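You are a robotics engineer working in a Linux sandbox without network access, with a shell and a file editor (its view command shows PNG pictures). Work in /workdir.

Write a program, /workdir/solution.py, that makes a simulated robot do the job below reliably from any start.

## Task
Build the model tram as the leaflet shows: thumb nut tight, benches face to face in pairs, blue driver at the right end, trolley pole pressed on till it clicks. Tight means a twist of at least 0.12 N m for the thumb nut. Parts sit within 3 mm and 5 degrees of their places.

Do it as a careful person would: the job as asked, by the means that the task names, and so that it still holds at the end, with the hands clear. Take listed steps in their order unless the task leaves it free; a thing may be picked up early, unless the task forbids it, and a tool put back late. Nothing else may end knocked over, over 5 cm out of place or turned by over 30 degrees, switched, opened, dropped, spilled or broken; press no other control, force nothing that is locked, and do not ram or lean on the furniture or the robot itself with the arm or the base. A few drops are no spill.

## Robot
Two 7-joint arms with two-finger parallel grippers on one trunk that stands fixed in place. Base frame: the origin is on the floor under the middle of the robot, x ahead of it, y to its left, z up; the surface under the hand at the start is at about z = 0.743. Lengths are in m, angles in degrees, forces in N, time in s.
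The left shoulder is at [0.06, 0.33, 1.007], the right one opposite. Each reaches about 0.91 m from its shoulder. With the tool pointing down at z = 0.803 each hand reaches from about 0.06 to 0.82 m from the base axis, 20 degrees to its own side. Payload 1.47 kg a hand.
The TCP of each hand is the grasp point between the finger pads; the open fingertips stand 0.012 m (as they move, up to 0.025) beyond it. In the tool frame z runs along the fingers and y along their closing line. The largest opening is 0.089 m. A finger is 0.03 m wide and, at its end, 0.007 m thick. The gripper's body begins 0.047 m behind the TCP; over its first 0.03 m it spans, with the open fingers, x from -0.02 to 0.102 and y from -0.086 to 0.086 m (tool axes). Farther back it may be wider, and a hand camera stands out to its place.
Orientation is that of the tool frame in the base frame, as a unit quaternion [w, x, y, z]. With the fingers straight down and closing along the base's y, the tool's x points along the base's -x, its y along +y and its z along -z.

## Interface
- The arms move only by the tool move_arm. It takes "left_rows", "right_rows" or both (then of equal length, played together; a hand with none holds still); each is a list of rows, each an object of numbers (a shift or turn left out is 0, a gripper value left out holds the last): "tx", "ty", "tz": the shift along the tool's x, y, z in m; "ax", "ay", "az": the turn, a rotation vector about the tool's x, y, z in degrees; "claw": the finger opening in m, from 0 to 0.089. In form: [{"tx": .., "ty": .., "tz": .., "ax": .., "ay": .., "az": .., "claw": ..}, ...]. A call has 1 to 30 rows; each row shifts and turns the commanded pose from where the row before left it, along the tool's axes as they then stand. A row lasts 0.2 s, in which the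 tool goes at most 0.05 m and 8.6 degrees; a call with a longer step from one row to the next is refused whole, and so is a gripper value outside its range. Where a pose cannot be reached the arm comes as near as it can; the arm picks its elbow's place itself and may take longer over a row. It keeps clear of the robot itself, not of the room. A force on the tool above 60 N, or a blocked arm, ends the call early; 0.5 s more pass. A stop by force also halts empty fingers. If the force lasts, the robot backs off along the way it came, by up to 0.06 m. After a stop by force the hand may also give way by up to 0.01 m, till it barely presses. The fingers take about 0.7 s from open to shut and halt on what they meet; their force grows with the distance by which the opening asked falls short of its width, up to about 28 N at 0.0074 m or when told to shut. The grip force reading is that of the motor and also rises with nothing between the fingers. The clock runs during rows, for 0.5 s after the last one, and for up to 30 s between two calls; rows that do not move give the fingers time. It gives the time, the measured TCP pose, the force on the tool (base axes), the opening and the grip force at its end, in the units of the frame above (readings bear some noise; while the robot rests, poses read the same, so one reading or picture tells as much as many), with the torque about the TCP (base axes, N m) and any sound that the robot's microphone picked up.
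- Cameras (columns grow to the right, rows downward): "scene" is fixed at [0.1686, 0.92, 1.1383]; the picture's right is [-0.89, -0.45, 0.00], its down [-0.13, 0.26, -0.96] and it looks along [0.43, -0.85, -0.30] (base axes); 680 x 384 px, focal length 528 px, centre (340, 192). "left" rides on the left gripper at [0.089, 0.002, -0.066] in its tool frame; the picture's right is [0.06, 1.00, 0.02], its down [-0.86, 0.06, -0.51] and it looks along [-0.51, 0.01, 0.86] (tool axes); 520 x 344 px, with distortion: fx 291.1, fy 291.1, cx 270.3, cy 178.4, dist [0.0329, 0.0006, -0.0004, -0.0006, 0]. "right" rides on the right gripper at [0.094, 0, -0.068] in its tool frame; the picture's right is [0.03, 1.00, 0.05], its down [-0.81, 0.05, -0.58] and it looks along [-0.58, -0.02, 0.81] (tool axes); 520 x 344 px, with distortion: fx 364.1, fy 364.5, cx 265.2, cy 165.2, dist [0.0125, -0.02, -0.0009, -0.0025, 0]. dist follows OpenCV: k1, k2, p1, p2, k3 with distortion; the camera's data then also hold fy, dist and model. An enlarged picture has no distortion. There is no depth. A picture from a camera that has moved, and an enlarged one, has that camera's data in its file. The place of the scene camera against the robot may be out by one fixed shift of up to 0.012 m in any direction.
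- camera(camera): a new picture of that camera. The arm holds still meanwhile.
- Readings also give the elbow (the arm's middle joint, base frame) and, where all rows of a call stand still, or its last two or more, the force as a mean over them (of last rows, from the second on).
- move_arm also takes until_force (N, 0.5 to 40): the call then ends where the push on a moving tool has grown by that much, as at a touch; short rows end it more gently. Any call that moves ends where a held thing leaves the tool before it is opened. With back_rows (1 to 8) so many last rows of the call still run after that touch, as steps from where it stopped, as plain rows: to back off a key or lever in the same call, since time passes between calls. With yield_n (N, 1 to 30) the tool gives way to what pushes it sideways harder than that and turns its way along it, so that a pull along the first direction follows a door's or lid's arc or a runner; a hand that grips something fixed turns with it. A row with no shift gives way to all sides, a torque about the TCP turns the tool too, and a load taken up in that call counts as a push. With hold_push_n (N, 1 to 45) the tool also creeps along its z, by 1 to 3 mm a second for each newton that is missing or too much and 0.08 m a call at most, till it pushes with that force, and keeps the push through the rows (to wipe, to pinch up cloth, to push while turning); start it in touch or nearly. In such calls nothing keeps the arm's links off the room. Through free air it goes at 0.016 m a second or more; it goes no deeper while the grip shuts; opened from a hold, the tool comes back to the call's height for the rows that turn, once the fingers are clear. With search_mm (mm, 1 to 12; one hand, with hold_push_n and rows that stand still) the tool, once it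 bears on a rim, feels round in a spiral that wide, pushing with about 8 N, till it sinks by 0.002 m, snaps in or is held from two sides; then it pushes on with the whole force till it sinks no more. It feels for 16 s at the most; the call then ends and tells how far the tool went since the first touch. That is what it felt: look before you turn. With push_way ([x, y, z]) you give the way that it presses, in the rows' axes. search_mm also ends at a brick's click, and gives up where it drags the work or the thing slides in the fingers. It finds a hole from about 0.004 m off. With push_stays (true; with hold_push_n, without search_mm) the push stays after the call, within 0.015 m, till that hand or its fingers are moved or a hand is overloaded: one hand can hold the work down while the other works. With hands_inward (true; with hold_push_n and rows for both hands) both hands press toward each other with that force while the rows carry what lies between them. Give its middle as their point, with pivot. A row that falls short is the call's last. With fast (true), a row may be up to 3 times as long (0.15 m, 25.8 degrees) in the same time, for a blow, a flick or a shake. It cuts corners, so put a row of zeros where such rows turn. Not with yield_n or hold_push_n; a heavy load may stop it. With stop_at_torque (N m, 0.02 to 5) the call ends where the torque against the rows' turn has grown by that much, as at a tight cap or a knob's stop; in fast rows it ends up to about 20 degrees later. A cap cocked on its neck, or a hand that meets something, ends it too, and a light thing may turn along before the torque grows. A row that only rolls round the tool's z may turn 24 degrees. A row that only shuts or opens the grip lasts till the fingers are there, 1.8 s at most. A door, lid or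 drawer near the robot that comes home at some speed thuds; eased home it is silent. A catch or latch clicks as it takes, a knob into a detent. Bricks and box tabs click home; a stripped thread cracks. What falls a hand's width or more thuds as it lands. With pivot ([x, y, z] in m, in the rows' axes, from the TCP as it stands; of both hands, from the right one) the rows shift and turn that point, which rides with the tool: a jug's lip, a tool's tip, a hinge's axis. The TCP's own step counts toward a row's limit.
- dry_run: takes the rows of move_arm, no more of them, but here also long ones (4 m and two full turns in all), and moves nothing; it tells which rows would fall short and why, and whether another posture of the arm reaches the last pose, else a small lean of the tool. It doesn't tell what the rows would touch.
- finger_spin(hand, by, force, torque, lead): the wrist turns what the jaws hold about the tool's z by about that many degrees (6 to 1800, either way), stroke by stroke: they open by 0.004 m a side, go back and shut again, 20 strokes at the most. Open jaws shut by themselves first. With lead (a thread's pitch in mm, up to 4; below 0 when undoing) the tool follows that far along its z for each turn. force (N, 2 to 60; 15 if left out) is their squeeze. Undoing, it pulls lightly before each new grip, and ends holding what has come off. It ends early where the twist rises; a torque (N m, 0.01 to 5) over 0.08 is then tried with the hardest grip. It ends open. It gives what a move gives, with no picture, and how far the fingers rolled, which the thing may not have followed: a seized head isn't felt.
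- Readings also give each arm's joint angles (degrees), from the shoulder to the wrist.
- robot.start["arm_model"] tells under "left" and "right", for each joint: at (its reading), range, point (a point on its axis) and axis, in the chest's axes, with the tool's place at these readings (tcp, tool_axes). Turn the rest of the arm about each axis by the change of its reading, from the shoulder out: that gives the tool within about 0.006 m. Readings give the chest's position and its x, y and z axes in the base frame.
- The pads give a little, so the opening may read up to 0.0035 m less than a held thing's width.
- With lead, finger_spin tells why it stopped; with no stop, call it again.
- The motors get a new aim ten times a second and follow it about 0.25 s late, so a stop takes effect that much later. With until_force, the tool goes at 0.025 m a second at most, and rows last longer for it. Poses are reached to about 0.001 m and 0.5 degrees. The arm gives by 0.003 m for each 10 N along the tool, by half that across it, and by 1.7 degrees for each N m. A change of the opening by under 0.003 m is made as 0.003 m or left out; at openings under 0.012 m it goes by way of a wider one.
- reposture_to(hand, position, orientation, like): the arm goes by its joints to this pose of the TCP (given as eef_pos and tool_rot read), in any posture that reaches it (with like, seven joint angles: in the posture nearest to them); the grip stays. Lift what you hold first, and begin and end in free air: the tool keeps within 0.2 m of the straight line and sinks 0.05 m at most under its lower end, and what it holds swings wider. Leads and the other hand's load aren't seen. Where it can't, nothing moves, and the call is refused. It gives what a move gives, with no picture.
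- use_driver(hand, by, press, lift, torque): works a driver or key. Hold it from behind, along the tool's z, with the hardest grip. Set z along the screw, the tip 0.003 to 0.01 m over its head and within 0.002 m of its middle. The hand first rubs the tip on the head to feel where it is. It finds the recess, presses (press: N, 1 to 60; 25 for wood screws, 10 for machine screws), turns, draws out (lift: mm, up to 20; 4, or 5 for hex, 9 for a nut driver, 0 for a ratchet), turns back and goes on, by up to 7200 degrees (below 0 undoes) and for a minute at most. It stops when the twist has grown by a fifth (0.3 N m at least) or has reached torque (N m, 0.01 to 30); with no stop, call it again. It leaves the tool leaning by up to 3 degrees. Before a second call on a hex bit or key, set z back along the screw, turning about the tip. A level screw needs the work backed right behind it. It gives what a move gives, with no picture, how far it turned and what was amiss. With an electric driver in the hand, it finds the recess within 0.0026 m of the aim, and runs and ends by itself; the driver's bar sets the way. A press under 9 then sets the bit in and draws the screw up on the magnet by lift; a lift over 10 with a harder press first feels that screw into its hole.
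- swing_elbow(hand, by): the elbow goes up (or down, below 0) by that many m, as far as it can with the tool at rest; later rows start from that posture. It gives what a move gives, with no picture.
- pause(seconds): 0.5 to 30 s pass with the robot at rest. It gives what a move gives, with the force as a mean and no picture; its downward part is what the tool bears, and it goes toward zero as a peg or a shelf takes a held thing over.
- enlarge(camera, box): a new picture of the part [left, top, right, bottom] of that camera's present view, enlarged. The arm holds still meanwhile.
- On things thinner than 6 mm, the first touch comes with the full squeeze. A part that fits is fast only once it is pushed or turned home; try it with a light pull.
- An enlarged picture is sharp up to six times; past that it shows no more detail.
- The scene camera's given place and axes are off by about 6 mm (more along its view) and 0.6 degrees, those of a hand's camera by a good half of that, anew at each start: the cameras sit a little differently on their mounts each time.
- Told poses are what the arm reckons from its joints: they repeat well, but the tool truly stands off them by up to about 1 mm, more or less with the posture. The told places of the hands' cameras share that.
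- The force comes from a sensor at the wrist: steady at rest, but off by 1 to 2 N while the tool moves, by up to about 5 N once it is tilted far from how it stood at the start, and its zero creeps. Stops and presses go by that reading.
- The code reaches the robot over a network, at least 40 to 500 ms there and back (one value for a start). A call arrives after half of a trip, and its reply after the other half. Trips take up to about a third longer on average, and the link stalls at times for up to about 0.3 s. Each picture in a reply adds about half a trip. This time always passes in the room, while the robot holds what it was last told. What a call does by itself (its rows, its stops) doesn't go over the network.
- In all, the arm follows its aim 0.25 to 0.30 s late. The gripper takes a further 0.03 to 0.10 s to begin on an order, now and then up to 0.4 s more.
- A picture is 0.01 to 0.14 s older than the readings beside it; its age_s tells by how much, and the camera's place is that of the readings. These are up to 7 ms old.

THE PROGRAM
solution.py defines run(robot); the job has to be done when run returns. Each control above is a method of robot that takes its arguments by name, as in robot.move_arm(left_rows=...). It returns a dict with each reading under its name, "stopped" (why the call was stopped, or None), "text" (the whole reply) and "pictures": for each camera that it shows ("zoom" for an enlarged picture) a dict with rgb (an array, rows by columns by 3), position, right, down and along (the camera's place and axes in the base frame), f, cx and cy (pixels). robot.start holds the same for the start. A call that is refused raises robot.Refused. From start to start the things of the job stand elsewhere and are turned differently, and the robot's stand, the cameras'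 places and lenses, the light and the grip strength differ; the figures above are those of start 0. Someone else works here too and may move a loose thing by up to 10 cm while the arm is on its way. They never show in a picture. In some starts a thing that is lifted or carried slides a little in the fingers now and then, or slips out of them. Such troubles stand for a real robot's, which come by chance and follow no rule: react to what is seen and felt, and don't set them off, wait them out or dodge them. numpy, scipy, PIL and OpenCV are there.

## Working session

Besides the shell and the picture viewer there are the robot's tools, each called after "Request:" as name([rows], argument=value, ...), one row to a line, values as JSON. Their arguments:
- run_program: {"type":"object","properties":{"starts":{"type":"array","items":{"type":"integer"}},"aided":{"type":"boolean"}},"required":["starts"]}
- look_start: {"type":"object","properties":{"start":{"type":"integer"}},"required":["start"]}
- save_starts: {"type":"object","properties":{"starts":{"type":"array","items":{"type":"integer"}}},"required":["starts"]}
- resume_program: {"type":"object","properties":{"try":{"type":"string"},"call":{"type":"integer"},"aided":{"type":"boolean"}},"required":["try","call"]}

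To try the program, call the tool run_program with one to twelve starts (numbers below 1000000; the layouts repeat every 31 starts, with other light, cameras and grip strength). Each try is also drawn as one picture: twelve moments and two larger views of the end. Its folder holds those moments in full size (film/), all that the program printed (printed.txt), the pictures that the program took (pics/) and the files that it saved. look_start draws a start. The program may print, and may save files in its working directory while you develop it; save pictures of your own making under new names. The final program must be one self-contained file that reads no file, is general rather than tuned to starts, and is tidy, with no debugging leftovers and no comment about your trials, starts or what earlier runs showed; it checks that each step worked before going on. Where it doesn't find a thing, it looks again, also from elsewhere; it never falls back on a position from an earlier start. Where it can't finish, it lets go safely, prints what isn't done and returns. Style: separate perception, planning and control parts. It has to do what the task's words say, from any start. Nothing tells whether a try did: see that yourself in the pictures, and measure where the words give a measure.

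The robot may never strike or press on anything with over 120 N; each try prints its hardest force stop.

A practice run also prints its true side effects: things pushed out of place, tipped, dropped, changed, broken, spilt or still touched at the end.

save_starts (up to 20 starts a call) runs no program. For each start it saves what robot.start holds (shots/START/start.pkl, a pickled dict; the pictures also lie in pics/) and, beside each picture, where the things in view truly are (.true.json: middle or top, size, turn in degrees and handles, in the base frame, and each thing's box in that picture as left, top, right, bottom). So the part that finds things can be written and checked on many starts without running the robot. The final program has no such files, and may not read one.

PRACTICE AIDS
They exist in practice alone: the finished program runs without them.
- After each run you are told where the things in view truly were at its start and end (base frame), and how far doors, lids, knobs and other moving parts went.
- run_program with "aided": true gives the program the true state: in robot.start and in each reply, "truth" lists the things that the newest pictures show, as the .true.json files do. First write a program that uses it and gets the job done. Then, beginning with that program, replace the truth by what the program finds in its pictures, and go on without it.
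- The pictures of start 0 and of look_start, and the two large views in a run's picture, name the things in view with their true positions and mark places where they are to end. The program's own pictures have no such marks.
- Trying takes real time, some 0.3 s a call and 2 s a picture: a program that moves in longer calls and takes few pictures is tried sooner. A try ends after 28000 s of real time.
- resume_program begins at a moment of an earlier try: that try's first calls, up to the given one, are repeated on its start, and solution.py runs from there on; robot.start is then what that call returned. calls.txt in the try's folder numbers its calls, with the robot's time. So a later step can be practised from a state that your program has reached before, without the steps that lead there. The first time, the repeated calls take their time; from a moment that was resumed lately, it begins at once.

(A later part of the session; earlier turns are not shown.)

```bash
cd /workdir && cat src/j_job.py src/i_hands.py
```

```text
# ======================================================================================
# The job
# ======================================================================================

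class Job:
    """Takes the leaflet's steps in their order, trying each again after a setback."""
    ROUGH_TABLE_LEVEL = 743.0

    def __init__(self, robot):
        self.robot, self.world = robot, World(Table(self.ROUGH_TABLE_LEVEL))
        self.rig = Rig(robot, self.world)
        self.eyes = Eyes(self.rig, self.world)
        self.hands = Hands(self.rig, self.eyes, self.world)
        self.failed = []

    def build(self):
        self.persist(self.look_around)
        self.persist(self.set_up_plinth)
        for seat in SEATS:
            self.persist(functools.partial(self.advance, seat))

    def persist(self, step):
        """Repeats a step till it tells that it is done, clearing up after each setback."""
        self.failed, pending = [], []
        for _ in range(30):
            try:
                if pending:
                    self.recover(pending)
                    pending = []
                if step():
                    return
            except (Setback, self.robot.Refused) as setback:
                print('Setback:', setback)
                pending.append(setback)
        raise GiveUp('a step keeps failing')

    def recover(self, setbacks):
        """Frees the hands, and looks at what may have changed."""
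        lost = [(setback.kind, setback.point) for setback in setbacks if isinstance(setback, Lost)]
        for arm in self.rig.arms.values():
            if arm.load:
                body = self.hands.put_away(self.rig.use(arm.side))
                lost.append((body.kind, body.middle))
        if len(setbacks) > 2 or isinstance(setbacks[0], Changed):
            return
        if self.world.model:
            self.eyes.find_model()
        for kind, point in lost or [(plan.body.kind, plan.body.middle) for plan, _ in self.failed[-1:]]:
            self.eyes.search(kind, point)

    def look_around(self):
        self.eyes.get_bearings()
        self.eyes.survey()
        return True

    def find(self, kind):
        """The loose parts of a kind."""
        if not self.world.of_kind(kind):
            self.eyes.search(kind)
        for rack in self.world.of_kind('rack') if self.world.is_short_of('side') else ():
            self.eyes.examine(rack)
        if not self.world.of_kind(kind):
            raise GiveUp(f'no {kind} can be found')
        for body in self.world.of_kind(kind):
            self.eyes.examine(body)
        return self.world.of_kind(kind)

    def set_up_plinth(self):
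        """One move toward having the plinth where both arms can build on it."""
        world, plinth = self.world, self.find('plinth')[0]
        places, costs = work_places(world, plinth)
        place = places[[costs.argmin()]]
        world.reserved = [Body('stray', place[0], Shape([block(300, 150, (0, 5), 'wood')]))]
        if costs.argmin() == 0:
            world.loose.remove(plinth)
            world.model['plinth'] = plinth
            return True
        blocker = next((body for body in world.loose if body is not plinth and in_the_way(body, place)[0]), None)
        if blocker:
            self.move_aside(blocker)
        else:
            self.carry_out(self.untried(Planner(world, plinth).moves(place, np.zeros(1))))
        return False

    def move_aside(self, body, kept_free=()):
        self.eyes.examine(body)
        planner = Planner(self.world, body, kept_free=kept_free)
        self.carry_out(self.untried(planner.moves(*planner.spots(body.pose[2, :3]))))

    def advance(self, seat):
        """One move toward having a part in its seat."""
        if seat.name in self.world.model:
            self.eyes.check_seated(self.rig.nearest(self.world.place_of(seat)[:3, 3]), seat)
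            return True
        bodies = self.find(seat.kind)
        plans = [self.untried(Planner(self.world, body).plans(seat)) for body in bodies]
        if any(plans):
            self.carry_out(min(filter(None, plans), key=lambda plan: plan.cost), seat)
            return seat.name in self.world.model
        for body in bodies:
            neighbours = [other for other in self.world.loose if other is not body and other.kind not in FIXTURES]
            for other in sorted(neighbours, key=lambda other: norm(other.middle - body.middle))[:5]:
                if self.untried(Planner(self.world, body, other).plans(seat)):
                    self.move_aside(other, [Body('stray', shift(*body.middle), Shape([rod(320, 1, 'wood')]))])
                    return False
        raise GiveUp(f'no {seat.kind} can be reached')

    def untried(self, plans):
        """The first of some plans whose grip has not failed twice."""
        def failures(plan):
            return sum(old.side == plan.side and norm(gap(tool, plan.body.pose @ plan.grip)) < 12 for old, tool in self.failed)

        return next((plan for plan in plans if failures(plan) < 2), None)

    def carry_out(self, plan, seat=None):
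        if not plan:
            raise GiveUp('there is no way to make room')
        self.failed.append((plan, plan.body.pose @ plan.grip))
        arm = self.hands.take(plan)
        if plan.onward:
            arm, plan = self.hands.hand_over(arm, plan), plan.onward
        if plan.goal is None:
            self.hands.build_in(arm, seat, plan)
        else:
            self.hands.set_down(arm, plan)
        self.failed.pop()

    def finish(self):
        """Sets down what is still held, takes both hands clear and tells how the job stands."""
        for arm in sorted(self.rig.arms.values(), key=lambda arm: not arm.load):
            for _ in range(3):
                with contextlib.suppress(Setback, self.robot.Refused):
                    if arm.load:
                        self.hands.put_away(arm)
                    self.rig.park(arm)
        missing = [seat.name for seat in SEATS if seat.name not in self.world.model]
        print('Not done: ' + ', '.join(missing) if missing else 'The tram is built.')


def run(robot):
    job = Job(robot)
    try:
        job.build()
    except GiveUp as reason:
        print('Giving up:', reason)
    job.finish()


# ======================================================================================
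# Control: taking, handing over, setting down and building in
# ======================================================================================

class Hands:
    """Carries out plans, checking each step by touch and by sight."""
    STROKE, PITCH, NUT_TORQUE = 240.0, 1.0, 0.17
    ASTRIDE = 9.0
    PECKS = [0.45 * np.sqrt(k) * apply(turn(Z * 137.5 * k), X)[:2] for k in range(20)]
    BEAR_DOWN = shift(z=-3.2)

    def __init__(self, rig, eyes, world):
        self.rig, self.eyes, self.world = rig, eyes, world

    def take(self, plan):
        arm, body = self.rig.use(plan.side), plan.body
        arm.set_opening(plan.width + SPREAD)
        expected = body.pose @ plan.grip
        self.rig.reach(arm, expected @ BACKED_OFF)
        self.eyes.locate(arm, body)
        if norm(gap(body.pose @ plan.grip, expected)) > 7:
            raise Changed(f'the {body.kind} lies a little differently')
        self._grasp(arm, body, plan)
        self.world.loose.remove(body)
        arm.follow([shift(z=14) @ arm.aim], 5)
        return arm

    def _grasp(self, arm, body, plan):
        tool = body.pose @ plan.grip
        arm.settle(tool @ BACKED_OFF, 1)
        touched = arm.feel(tool @ shift(z=-5), 5) or arm.feel(tool, 1.5)
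        if touched and norm(gap(arm.pose, tool)[:3]) > 3:
            self._back_off(arm)
            raise Setback(f'the fingers met something on their way to the {body.kind}')
        if touched:
            arm.follow([shift(z=1.5) @ arm.aim])
        arm.width = plan.width
        arm.set_opening(0)
        if not arm.holds():
            self._let_go(arm)
            raise Setback(f'the fingers did not close on the {body.kind}')
        nominal = inv(plan.grip)
        arm.load = body.at(nudge(nominal, gap(inv(arm.pose) @ tool, np.eye(4)) * (1, 0, 1, 0, 1, 0), np.zeros(3)))

    def _back_off(self, arm):
        arm.follow([within_reach(arm.aim @ BACKED_OFF, arm.side)], 12)

    def _let_go(self, arm):
        arm.load = None
        arm.set_opening(arm.width + 10)
        self._back_off(arm)

    def hand_over(self, giver, plan):
        """Lets the other hand take the held part, and returns that arm."""
        onward, taker = plan.onward, self.rig.arms[plan.onward.side]
        self.eyes.check_load(giver, [giver.picture(giver.carried.surroundings(10))])
        self.rig.reach(giver, plan.goal @ inv(giver.load.pose))
        taker.set_opening(onward.width + SPREAD)
        hand = Body('hand', giver.pose, hand_at(round(giver.opening)).shape)
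        self.rig.reach(taker, giver.carried.pose @ onward.grip @ BACKED_OFF, [hand, giver.carried])
        views = [arm.picture(giver.carried.surroundings(10)) for arm in (giver, taker)]
        views[1].fingers += views[0].fingers
        self.eyes.check_load(giver, views)
        self._grasp(taker, giver.carried, onward)
        self._let_go(giver)
        giver.follow([shift(0, 70 * SIDES[giver.side], 30) @ giver.aim])
        self.rig.park(giver)
        self.eyes.check_load(taker, [taker.picture(taker.carried.surroundings(5))], HANDED_OVER)
        return taker

    def set_down(self, arm, plan):
        """Stands the held part on the table; if it was turned over, it will be looked at again."""
        goal = plan.goal
        self.rig.reach(arm, shift(z=22) @ goal @ inv(arm.load.pose))
        self.eyes.check_load(arm, [arm.picture(arm.carried.surroundings(10))])
        arm.settle(shift(z=10) @ goal @ inv(arm.load.pose), 1)
        self._lower(arm, goal).examined = goal[2, :3] @ plan.body.pose[2, :3] > 0.999

    def put_away(self, arm):
        """Frees a hand after a setback, feeling its way down from well above the table."""
        goals = itertools.islice(Planner(self.world, arm.carried).set_downs(arm), 0, None, 12)
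        self.rig.reach_any(arm, (shift(z=40) @ goal @ inv(arm.load.pose) for goal in goals))
        return self._lower(arm, shift(z=-40) @ arm.aim @ arm.load.pose)

    def _lower(self, arm, goal):
        arm.feel(shift(z=-5) @ goal @ inv(arm.load.pose), 1.5, 3)
        body = arm.load.at(shift(*(arm.carried.pose - goal)[:2, 3]) @ goal)
        self.world.note(body)
        self._let_go(arm)
        return body

    def build_in(self, arm, seat, plan):
        """Brings the held part over its seat, lowers it in and lets go."""
        arm.clicked = False
        likeness = inv(plan.ending)
        arm.load.pose = arm.load.pose @ likeness
        self.rig.reach_any(arm, easiest_first(lookouts(self.world, seat) @ inv(arm.load.pose), arm.side))
        self.eyes.line_up(arm, seat, True)
        if not is_grip_usable(seat.kind, gap(arm.load.pose, inv(plan.grip) @ likeness)):
            raise Setback(f'the {seat.name} slid too far in the fingers')
        entry = best_entry(arm, self.world.place_of(seat))
        hover = self._tool_over(arm, seat, seat.depth + 4, slanted(entry, (-1.5, -1.5)))
        arm.settle(shift(z=arm.pose[2, 3] - hover[2, 3]) @ hover, 1)
        if arm.feel(hover, 4):
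            raise Setback(f'the {seat.name} met something above its place')
        self._insert(arm, seat, entry)
        if seat.kind == 'nut':
            self._tighten(arm, seat)
        if seat.kind == 'pole':
            self._press_on(arm, seat)
        self.world.model[seat.name] = Body(seat.kind, self.world.place_of(seat))
        if seat.kind in LOOSE_HEIGHTS:
            return self.eyes.find_model()
        self._let_go(arm)
        self.eyes.check_seated(arm, seat)

    def _tool_over(self, arm, seat, height, slant=np.eye(4)):
        return shift(z=height) @ self.world.place_of(seat) @ slant @ inv(arm.load.pose)

    def _height(self, arm, seat):
        return arm.carried.pose[2, 3] - self.world.place_of(seat)[2, 3]

    def _insert(self, arm, seat, entry):
        """Lowers the part till it bears, at slightly different spots till it sinks as far as it goes without force."""
        for attempt, (x, y) in enumerate(self.PECKS[:6] if entry else self.PECKS):
            if entry or attempt % 5 == 0:
                self.eyes.line_up(arm, seat, False)
            if entry:
                self._slip_in(arm, seat, entry, (1.5, 2.2, 3)[attempt % 3])
                arm.feel(self._tool_over(arm, seat, -5), 1.5)
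            else:
                arm.settle(self._tool_over(arm, seat, seat.depth + 3, shift(x, y)), 2)
                arm.feel(self._tool_over(arm, seat, -5, shift(x, y)), 1.5)
            if self._height(arm, seat) < LOOSE_HEIGHTS.get(seat.kind, 0) + 2.7:
                return
            arm.follow([shift(z=4) @ arm.aim])
        raise Setback(f'the {seat.name} does not go in')

    def _slip_in(self, arm, seat, entry, leeway):
        """Dips a corner of the foot into its pocket, then slides it to each wall in turn and rights it there."""
        offsets, shares = [-leeway, -leeway], [1, 1]
        slants = [slanted(entry, offsets)]
        dipped = self._tool_over(arm, seat, 0, slants[0])
        arm.settle(shift(z=seat.depth + 2.5) @ dipped, 1)
        arm.feel(shift(z=-3) @ dipped, 1.2, 3)
        height = arm.pose[2, 3] - dipped[2, 3] - 1
        for k in range(len(entry)):
            for offsets[k], shares[k] in ((leeway / 2, 1), (leeway, 0), (0, 0)):
                slants.append(slanted(entry, offsets, shares))
        arm.follow([nudge(self._tool_over(arm, seat, height, slant), arm.offset) for slant in slants], 1)

    def _tighten(self, arm, seat):
        """Turns the nut down its post, stroke by stroke, till the wrist has twice felt it tight."""
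        height, was_tight = self._height(arm, seat), False
        for _ in range(20):
            arm.set_opening(arm.width + 10)
            arm.twist(30 * round((arm.roll - self.STROKE / 2) / 30), 23)
            arm.settle(shift(*self.world.place_of(seat)[:3, 3] + Z * height - arm.carried.pose[:3, 3]) @ arm.pose, 1)
            roll, rate = arm.roll, 2 if was_tight else 4 if height < 1.5 else 20
            is_tight = self._stroke(arm, rate)
            if is_tight and was_tight and height < 2:
                # The wrist springs back a little at a stop, so the last touch goes forward without one.
                arm.follow([self.BEAR_DOWN @ arm.aim])
                arm.twist(7, 2)
                return self._let_go(arm)
            height, was_tight = max(0.0, height - self.PITCH * (roll - arm.roll) / 360), is_tight
        self._let_go(arm)
        raise GiveUp('the thumb nut does not get tight')

    def _stroke(self, arm, rate):
        """Turns the nut, bearing down so that the plinth stays put; tells whether the twist reached its mark."""
        unloaded = arm.torque[2]
        arm.set_opening(0)
        arm.follow([self.BEAR_DOWN @ arm.aim])
        missing = np.clip(self.NUT_TORQUE - (arm.torque[2] - unloaded), 0.08, 0.3)
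        return not arm.twist(self.STROKE, rate, stop_at_torque=float(missing)) and 'torque' in arm.stopped

    def _press_on(self, arm, seat):
        """Presses the pole till it clicks: in the grip, and if that slips, with the fingertips astride its rod."""
        foot = self.world.place_of(seat)[:3, 3]
        on_top = shift(*foot + Z * (14.5 + tip_length(self.ASTRIDE)) - arm.pose[:3, 3]) @ arm.pose
        arm.press_till_click((10, 17, 24))
        self._let_go(arm)
        for _ in range(2):
            if arm.clicked:
                return
            arm.set_opening(self.ASTRIDE)
            arm.settle(shift(z=20) @ on_top, 2)
            arm.feel(shift(z=-8) @ on_top, 1.5)
            arm.press_till_click((24, 31, 38, 45, 45))
            self._back_off(arm)
            arm.set_opening(arm.width + 10)
        if not arm.clicked:
            raise GiveUp('the trolley pole does not click')
```

```bash
cd /workdir && cat src/g_control.py src/h_eyes.py
```

```text
# ======================================================================================
# Control: one arm with its gripper and camera
# ======================================================================================

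class Setback(Exception):
    """A step did not work out; it may be tried again."""


class Changed(Setback):
    """A plan no longer fits what is seen."""


class Lost(Setback):
    """A part is no longer at the point where it was."""

    def __init__(self, reason, kind, point):
        super().__init__(reason)
        self.kind, self.point = kind, point


class GiveUp(Exception):
    """The job cannot be finished."""


def camera_pose(picture):
    left, _, right = np.linalg.svd(np.array([picture['right'], picture['down'], picture['along']]).T)
    pose = shift(*1000 * np.asarray(picture['position']))
    pose[:3, :3] = left @ right
    return pose


def rows_through(start, poses, stride=49.0, twist=8.5):
    """The rows of move_arm that lead from a pose through others, in steps of limited size."""
    rows = []
    for pose in poses:
        way = inv(start) @ pose
        rotation = rotvec_of(way)
        count = max(1, int(np.ceil(norm(way[:3, 3]) / stride - 1e-6)), int(np.ceil(norm(rotation) / twist)))
        for done in range(count):
            step = np.r_[apply(turn(-rotation * done / count), way[:3, 3]) / 1000, rotation] / count
            rows.append(dict(zip(('tx', 'ty', 'tz', 'ax', 'ay', 'az'), step.tolist())))
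        start = pose
    return rows


class Arm:
    """Moves one hand, keeping track of the pose it was told (aim) and the one it reads (pose)."""

    def __init__(self, robot, side):
        self.robot, self.side, self.clicked = robot, side, False
        self._read(robot.start)
        self.aim, self.offset = self.pose, np.zeros(6)
        self.lens = robot.start['pictures'].get(side) or robot.camera(camera=side)['pictures'][side]
        self.told_mount = inv(self.pose) @ camera_pose(self.lens)
        self.correction, self.green = np.eye(4), None
        self.load, self.width = None, 0.0

    def _read(self, reply):
        side = self.side
        self.pose = shift(*1000 * np.asarray(reply[f'{side}_eef_pos']))
        self.pose[:3, :3] = Rotation.from_quat(np.roll(reply[f'{side}_tool_rot'], -1)).as_matrix()
        self.force = np.asarray(reply[f'{side}_ft_force'], float)
        self.torque = np.asarray(reply[f'{side}_ft_torque'], float)
        self.opening = 1000 * reply[f'{side}_opening']
        self.joints = np.asarray(reply[f'{side}_joint angles'], float)
        self.roll = SIDES[side] * self.joints[6]
        self.elbow = 1000 * np.asarray(reply[f'{side}_elbow'])
        self.stopped = reply['stopped']
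        self.clicked |= bool(re.search('heard:.*(snap|click)', reply['text']))

    @property
    def mount(self):
        return self.told_mount @ self.correction

    @property
    def carried(self):
        return self.load.at(self.pose @ self.load.pose)

    def play(self, rows, **options):
        """Runs rows, and tells whether all of them ran."""
        for first in range(0, len(rows), 30):
            self._read(self.robot.move_arm(**{f'{self.side}_rows': rows[first:first + 30]}, **options))
            if self.stopped:
                self.aim, self.offset = self.pose, np.zeros(6)
                return False
        return True

    def follow(self, poses, stride=49.0):
        """Goes through poses in free air."""
        rows = rows_through(self.aim, poses, stride) + [{}]
        self.aim = poses[-1]
        finished = self.play(rows)
        self.check_grip()
        if not finished:
            raise Setback(f'the {self.side} arm was stopped: {self.stopped}')
        miss = gap(self.pose, self.aim)
        if norm(miss[:3]) > 8 or norm(miss[3:]) > 3:
            self.aim = self.pose
            raise Setback(f'the {self.side} arm fell short')

    def can_follow(self, poses):
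        some = [poses[k] for k in np.unique(np.linspace(0, len(poses) - 1, 28).round().astype(int))]
        reply = self.robot.dry_run(**{f'{self.side}_rows': rows_through(self.aim, some, 2000, 180)})
        return 'every row is in reach' in reply['text']

    def settle(self, goal, tries=3):
        """Goes to a near goal, and learns from a few tries how far the arm stands off its aim there."""
        offsets = [gap(self.aim, self.pose)]
        for _ in range(tries):
            aim = nudge(goal, np.mean(offsets, 0))
            self.follow([shift(z=3) @ aim, aim, aim], 10)
            offsets.append(gap(self.aim, self.pose))
        self.offset = np.mean(offsets, 0)

    def feel(self, goal, stride, force=4.0):
        """Goes straight toward a near goal, and tells whether it touched something on the way."""
        aim = nudge(goal, self.offset)
        rows, self.aim = rows_through(self.aim, [aim], stride), aim
        finished = self.play(rows, until_force=force)
        self.check_grip()
        return not finished

    def press_till_click(self, forces):
        """Pushes along the tool with one force after the other till a click is heard, and eases off."""
        for force in forces:
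            if not self.clicked:
                self.play([{}] * 15, hold_push_n=force)
        self.play([{}] * 15, hold_push_n=1)
        self.aim, self.offset = self.pose, np.zeros(6)

    def travel(self, poses, table):
        """Follows a route leg by leg; on long ways the elbow drifts to a side, and is put back up in between."""
        while poses:
            if self._is_askew(table):
                self.follow(poses[:1])
                self._straighten()
            count = int(np.clip((table.wall_gap(self.elbow) - 90) / 9, 4, 15))
            self.follow(poses[:count], 25 if self.load else 49)
            poses = poses[count:]

    def _is_askew(self, table):
        way, elbow = unit(Posture(self.pose, self.side).wrist - shoulder(self.side)), self.elbow - shoulder(self.side)
        hinge = unit(np.cross(Z, way))
        outward = SIDES[self.side] * heading((elbow @ np.cross(way, hinge), elbow @ hinge))
        return abs(self.joints[2]) > 40 or not -25 < outward < (6 if table.wall_gap(self.elbow) < 135 else 25)

    def _straighten(self):
        goal = within_reach(shift(z=70) @ self.aim, self.side)
        posture, like = Posture(goal, self.side), self.joints * (0, 1, 0, 1, 0, 1, 0)
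        like[[0, 4, 6]] = SIDES[self.side] * np.array([-heading(posture.wrist - shoulder(self.side)), posture.twist, posture.roll])
        with contextlib.suppress(self.robot.Refused):
            self._read(self.robot.reposture_to(
                hand=self.side, position=(goal[:3, 3] / 1000).tolist(), like=like.tolist(),
                orientation=np.roll(Rotation.from_matrix(goal[:3, :3]).as_quat(), 1).tolist()))
            self.aim = self.pose if self.stopped else goal

    def twist(self, angle, rate, **options):
        """Rolls the tool about its own axis, and tells whether it got all the way."""
        self.aim, count = self.aim @ turn(Z * angle), int(abs(angle) / rate) + 1
        return self.play([{'az': angle / count}] * count, **options)

    def set_opening(self, opening):
        self.play([{'claw': float(np.clip(opening, 0, WIDEST)) / 1000}])

    def open_wide(self):
        if self.opening < WIDEST - 4:
            self.set_opening(WIDEST)

    def holds(self):
        """Whether the fingers stand at the width of what they should hold."""
        return max(0.5, self.width - 3.5) < self.opening < self.width + 2

    def check_grip(self):
        if self.load and ('left the tool' in (self.stopped or '') or self.opening < min(3.0, 0.3 * self.width)):
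            dropped, self.load = self.carried, None
            raise Lost(f'the {dropped.kind} slipped out of the fingers', dropped.kind, dropped.middle)

    def picture(self, points=None):
        """A view through the hand's camera: all that it sees, or enlarged around points."""
        lens = self.lens
        size = np.array(lens['rgb'].shape[1::-1])
        low, high = np.zeros(2), size
        if points is not None:
            local = apply(inv(self.pose @ self.mount), points)
            flat = np.clip(local[:, :2] / np.maximum(local[:, 2:], 1), -1.2, 1.2)
            pixels = flat * (1 + lens['dist'][0] * dot(flat, flat)) * lens['f'] + (lens['cx'], lens['cy'])
            low, high = np.clip(pixels.min(0) - 2, 0, size), np.clip(pixels.max(0) + 2, 0, size)
        half = size / 2 * np.clip(((high - low) / size).max(), 0.17, 1)
        middle = np.clip((low + high) / 2, half, size - half)
        box = np.rint(np.r_[middle - half, middle + half]).astype(int).tolist()
        picture = self.robot.enlarge(camera=self.side, box=box)['pictures']['zoom']
        view = View(picture, camera_pose(picture) @ self.correction, fingers_at(self.pose, self.opening), self.green)
        self.green = view.green
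        return view


class Rig:
    """Both arms over the table: while one works, the other waits at its own side."""

    def __init__(self, robot, world):
        self.world, self.arms = world, {side: Arm(robot, side) for side in SIDES}

    def use(self, side):
        for arm in self.arms.values():
            if arm.side != side:
                self.park(arm)
        return self.arms[side]

    def nearest(self, point):
        return self.use('left' if point[1] > 0 else 'right')

    def park(self, arm):
        goal = waiting_pose(self.world.table, arm.side)
        if norm(gap(arm.aim, goal)) > 10:
            self.reach(arm, goal)

    def reach_any(self, arm, goals, obstacles=()):
        """Goes over the things on the table to the first of some poses to which there is a way."""
        terrain = Terrain(self.world.table, [*self.world.bodies(), *obstacles])
        for goal in itertools.islice(goals, 8):
            poses = terrain.route(arm, goal)
            if poses and arm.can_follow(poses):
                return arm.travel(poses, self.world.table)
        raise Setback(f'the {arm.side} arm has no way to its goal')

    def reach(self, arm, goal, obstacles=()):
        self.reach_any(arm, [goal], obstacles)


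# ======================================================================================
# Control: looking at things
# ======================================================================================

class Eyes:
    """Carries the hand cameras to where they are needed and keeps the world up to date."""
    STATIONS = ((60, 90, 15), (290, -90, 22), (500, -90, 5))
    MORE_STATIONS = ((560, -60, 0), (400, 60, 25), (170, -60, 25), (0, 45, 15))
    CALIBRATION_VIEWS = ((115, 25), (70, -12), (20, 30), (-20, -12), (-70, 30), (-115, -5))

    def __init__(self, rig, world):
        self.rig, self.world, self.table = rig, world, world.table
        self.doubted, self.refuted = set(), []

    def _tour(self, sides, stations):
        """Takes each arm to high places over its half of the table, and yields it at each."""
        for side, (y, yaw, tilt) in itertools.product(sides, stations):
            arm, outward = self.rig.use(side), SIDES[side]
            arm.open_wide()
            with contextlib.suppress(Setback):
                self.rig.reach_any(arm, (viewpoint(arm.mount, np.array([620, outward * (y - inward), self.table.level]),
                                                   490, attitude(outward * yaw, tilt, 17), 0) for inward in (0, 60, 120)))
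                yield arm

    def _circle(self, target, distance, angles):
        """Takes the nearer arm around a target, and yields it at each pair of roll and tilt."""
        for around, tilt in angles:
            arm = self.rig.nearest(target)
            arm.open_wide()
            self._look_at(arm, target, distance, heading(target - shoulder(arm.side)) + around, tilt)
            yield arm

    def _look_at(self, arm, target, distance, yaw, tilt):
        self.rig.reach_any(arm, viewpoints(self.world.terrain(), arm, target, distance, yaw, tilt))

    def get_bearings(self):
        """Finds the table's outline and height, and calibrates both cameras on the tram's floor."""
        self.table.shots, views, sightings = [], {side: [] for side in SIDES}, []
        for arm in self._tour(SIDES, self.STATIONS):
            arm.correction = np.eye(4)
            evidence = Evidence(arm.picture(), [])
            views[arm.side].append(evidence.view)
            self.table.add(evidence)
            sightings += [Sighting([evidence], body, AT_ANY_LEVEL) for blob in evidence.blobs()
                          for _, body in guesses(evidence, blob, ['floor'], [self.table.level])[:1]]
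        floor = max(sightings, key=lambda sighting: sighting.score + 0.3 * min(0.7, sighting.shown), default=None)
        if not floor or floor.score < 0.62:
            raise Setback("the tram's floor was not seen")
        self.table.outline()
        levels = [self._calibrate(self.rig.use(side), floor.body) for side in reversed(SIDES)]
        for side, arm in self.rig.arms.items():
            for view in views[side]:
                view.pose = view.pose @ arm.correction
        self.table.level = np.mean(levels)
        self.table.outline()

    def _calibrate(self, arm, floor):
        """Corrects an arm's camera from views all around the floor, and returns the height that it lies at."""
        fits = []
        for roll, tilt in self.CALIBRATION_VIEWS:
            yaw = heading(floor.middle - shoulder(arm.side)) + SIDES[arm.side] * roll
            self._look_at(arm, floor.middle, 230 + 4 * max(0, 10 - tilt), yaw, tilt)
            view = arm.picture(floor.hull)
            rough = Fit(floor, [view], freedom=AT_ANY_LEVEL, reach=14)
            fits.append(Fit(rough.body, [view], freedom=ANY_POSE, reach=2))
            floor = rough.body if fits[-1].quality > 0.6 else floor
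        fits = [fit for fit in fits if fit.quality > 0.6]
        if len(fits) < 5:
            raise Setback(f'the {arm.side} camera could not be calibrated')
        arm.correction, pose = calibrate(fits)
        return pose[2, 3]

    def survey(self):
        """Looks over the table, from more places while anything is missing."""
        for arm in self._grand_tour():
            self.scan(arm)
            if not any(map(self.world.is_short_of, COUNTS)):
                return

    def _grand_tour(self):
        return itertools.chain(self._tour(SIDES, self.STATIONS), self._tour(SIDES, self.MORE_STATIONS))

    def search(self, kind, point=None):
        """Looks around a point, or else everywhere, for a missing part that may lie any way and on anything."""
        world, leads, followed = self.world, [], []
        self.doubted.add(kind)
        if point is not None:
            point = np.r_[point[:2], world.terrain().height(point) + 12]
            leads.append((0.3, point))
        for arm in self._grand_tour() if point is None else self._circle(point, 350, ((60, 15), (-60, 15), (0, 15))):
            evidence = self.scan(arm)
            leads += clues(evidence, kind, self.table) if world.is_short_of(kind) else []
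            new = (spot for strength, spot in sorted(leads, key=lambda lead: -lead[0]) if strength > 0.2
                   and all(norm(spot - old) > 15 + SHAPES[kind].radius / 4 for old in followed))
            for spot in itertools.islice(new, 2):
                if world.is_short_of(kind):
                    followed.append(spot)
                    self._follow_up(kind, spot)
            if not world.is_short_of(kind) or point is None and world.of_kind(kind):
                return

    def _follow_up(self, kind, spot):
        body = self._pin_down(kind, spot, 15 + SHAPES[kind].radius / 2, self.world.known())
        if body:
            body.examined = kind not in MARKS
            self.world.note(body)

    def _pin_down(self, kind, spot, spread, known):
        """Looks at a spot from three sides, and returns the part that lies there in whatever way, or None."""
        radius = SHAPES[kind].radius
        evidences = [Evidence(arm.picture(spot + (radius + spread + 8) * np.vstack([np.eye(3), -np.eye(3)])), known)
                     for arm in self._circle(spot, 200 + radius, ((100, -15), (0, 0), (-100, -15)))]
        body = find_in_any_pose(evidences, kind, spot, spread)
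        return body and body.at(at_rest(body, self.table.level))

    def scan(self, arm):
        """Takes in all that a camera sees from where it is, and returns the evidence of its wide view."""
        world, level = self.world, self.table.level
        wide = Evidence(arm.picture(), world.known())
        world.loose = [body for body in world.loose if not wide.denies(body)]
        kinds = [kind for kind in COUNTS if world.left_to_build(kind)]
        wide.explain(world.known())
        for blob in wide.blobs():
            spot = wide.view.on_level(blob.mean(0), level)
            if not wide.is_worth_a_look(blob, spot) or self.table.edge_gap(spot) < 0:
                continue
            corners = wide.view.on_level([blob.min(0) - 10, blob.max(0) + 10], level)
            close = Evidence(arm.picture(corners), world.known())
            for body in recognise(close, kinds, level):
                if not any(map(body.is_same, self.refuted)):
                    world.note(body)
            wide.explain(world.known())
            if wide.covered[blob[:, 1], blob[:, 0]].mean() < 0.2 and any(close.sharpness(b) > 0.4 for b in close.main_blobs()):
                world.note(stray(wide.view, blob, level))
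        return wide

    def examine(self, body):
        """Looks closer where needed: at how a part that may have fallen lies, at a mark, or into the rack."""
        if body.examined:
            return
        if body.kind in (*self.doubted, 'pole'):
            found = self._pin_down(body.kind, body.middle, 12, self.world.known(body))
            if not found:
                self.refuted.append(body)
                self._give_up_on(body)
            body.pose = found.pose
        if body.kind in MARKS:
            self._read_mark(body)
        if body.kind == 'rack':
            self._check_slots(body)
        body.examined = True

    def _give_up_on(self, body):
        self.world.forget(body)
        raise Lost(f'the {body.kind} is not where it was', body.kind, body.middle)

    def _fit_or_forget(self, body, views, freedom, reach):
        fit = Fit(body, views, self.world.known(body), freedom, reach)
        paints, _ = Evidence(views[-1], self.world.known(body)).rate(fit.body)
        if fit.quality + paints < 1.15:
            self._give_up_on(body)
        return fit.pose

    def _read_mark(self, body):
        arm = self.rig.nearest(body.middle)
        arm.open_wide()
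        outward = heading(body.middle - shoulder(arm.side))
        for face in sorted(ENDS, key=lambda face: abs(abs(wrap(heading(face * body.pose[:3, 1]) - outward)) - 110)):
            self._look_at(arm, apply(body.pose, face * body.shape.high * Y), 240, heading(face * body.pose[:3, 1]), 0)
            view, others = arm.picture(body.surroundings(6)), self.world.known(body)
            body.pose = self._fit_or_forget(body, [view], RESTING, 5)
            front, back = sorted((body.pose, body.pose @ ABOUT_FACE[body.kind]), key=lambda p: apply(inv(p), view.eye)[1])
            strength = mark_strength(view, body.at(front), others)
            if strength is not None:
                body.pose = Fit(body.at(front if strength > 0.3 else back), [view], others, RESTING, 2).pose
                return
        raise Setback(f'the front of the {body.kind} cannot be seen')

    def _check_slots(self, rack):
        arm = self.rig.nearest(rack.middle)
        arm.open_wide()
        outward = heading(rack.middle - shoulder(arm.side))
        self._look_at(arm, rack.middle, 260, outward + wrap(2 * (heading(rack.pose[:, 1]) - outward)) / 2, 0)
        self.world.forget(rack)
        evidence = Evidence(arm.picture(rack.surroundings(55)), self.world.known())
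        best = max((Sighting([evidence], Body('rack', rack.pose, shape), reach=7)
                    for shape in VARIANTS['rack'] + VARIANTS['full rack']), key=lambda sighting: sighting.score)
        for body in best.body.members() if best.is_sound else ():
            body.examined = body.kind == 'rack'
            self.world.note(body)

    def locate(self, arm, body):
        """Finds the exact pose of a loose body in front of the hand."""
        looks_round = body.kind in FIGURES and abs(body.pose[2, 2]) > 0.9
        freedom = RESTING * (1, 1, 1, 1, 1, 0.001 if looks_round else 1)
        body.pose = self._fit_or_forget(body, [arm.picture(body.surroundings(10))], freedom, 7)

    def find_model(self):
        """Looks for the model from high above, in case that it was moved."""
        model, others = self.world.assembly('plinth', True)
        for arm in self._circle(model.middle, 420, ((0, 15), (50, 15), (-50, 15))):
            sighting = find_again(Evidence(arm.picture(), others), model)
            if sighting.is_sound:
                self.world.move_model(self.world.model['plinth'], sighting.body.pose)
                return
        raise Setback('the model cannot be found')

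    def check_load(self, arm, views, freedom=IN_FINGERS):
        """Finds how the held part sits in the fingers; it may have slid."""
        held, others, axes = arm.carried, self.world.known(), arm.pose[:3, :3]
        steady = Fit(held, views, others, freedom, 2, axes)
        slid = Fit(held, views, others, SLIDING, 10, axes)
        best = slid if slid.quality > steady.quality + 0.08 else steady
        if best.quality < 0.35 or not arm.holds():
            raise Setback(f'the {held.kind} does not sit right in the fingers')
        arm.load.pose = inv(arm.pose) @ best.pose

    def line_up(self, arm, seat, first):
        """Finds, in the same pictures, the held part and what it goes on."""
        if first:
            plinth = self.world.model['plinth']
            self.world.move_model(plinth, shift(z=self.table.level - plinth.pose[2, 3]) @ plinth.pose)
        (base, others), held = self.world.assembly(seat.base), arm.carried
        views = [arm.picture()]
        if held.shape.radius < 50:
            views.append(arm.picture(np.vstack([held.hull, held.at(self.world.place_of(seat)).surroundings(8)])))
        self.check_load(arm, views)
        fit = Fit(base, views, [*others, arm.carried], *((NUDGED, 6) if first else (UNMOVED, 1.5)))
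        if fit.quality > 0.55:
            self.world.move_model(self.world.model[seat.base], fit.pose)
        elif first:
            raise Lost('the model is not where it was', 'plinth', base.middle)

    def check_seated(self, arm, seat):
        """Makes sure that a part which was let go sits in its place, in doubt from two more sides."""
        part = self.world.model[seat.name]
        if self._is_seated(part, seat, [arm.picture(part.surroundings(20))]):
            return
        self.find_model()
        views = [arm.picture(part.surroundings(20)) for arm in self._circle(part.middle, 230, ((60, 10), (-60, 10)))]
        if not self._is_seated(part, seat, views):
            del self.world.model[seat.name]
            raise Lost(f'the {seat.name} does not sit in its place', seat.kind, part.middle)

    def _is_seated(self, part, seat, views):
        world = self.world
        base, others = world.assembly(seat.base, but=part)
        below = Fit(base, views, others, NUDGED, 4)
        if below.quality > 0.5 and below.count > 80:
            world.move_model(world.model[seat.base], below.pose)
        snug, free = (Fit(part, views, world.known(part), freedom, reach) for freedom, reach in ((SEATED, 2), (LET_GO, 5)))
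        fit = free if free.quality > snug.quality + 0.15 else snug
        if fit.quality < 0.5 or not sits_at(fit.body, part.pose):
            return False
        part.pose = shift(*fit.pose[:2, 3], part.pose[2, 3]) @ turn(Z * (heading(fit.pose[:, 1]) - 90))
        return True
```

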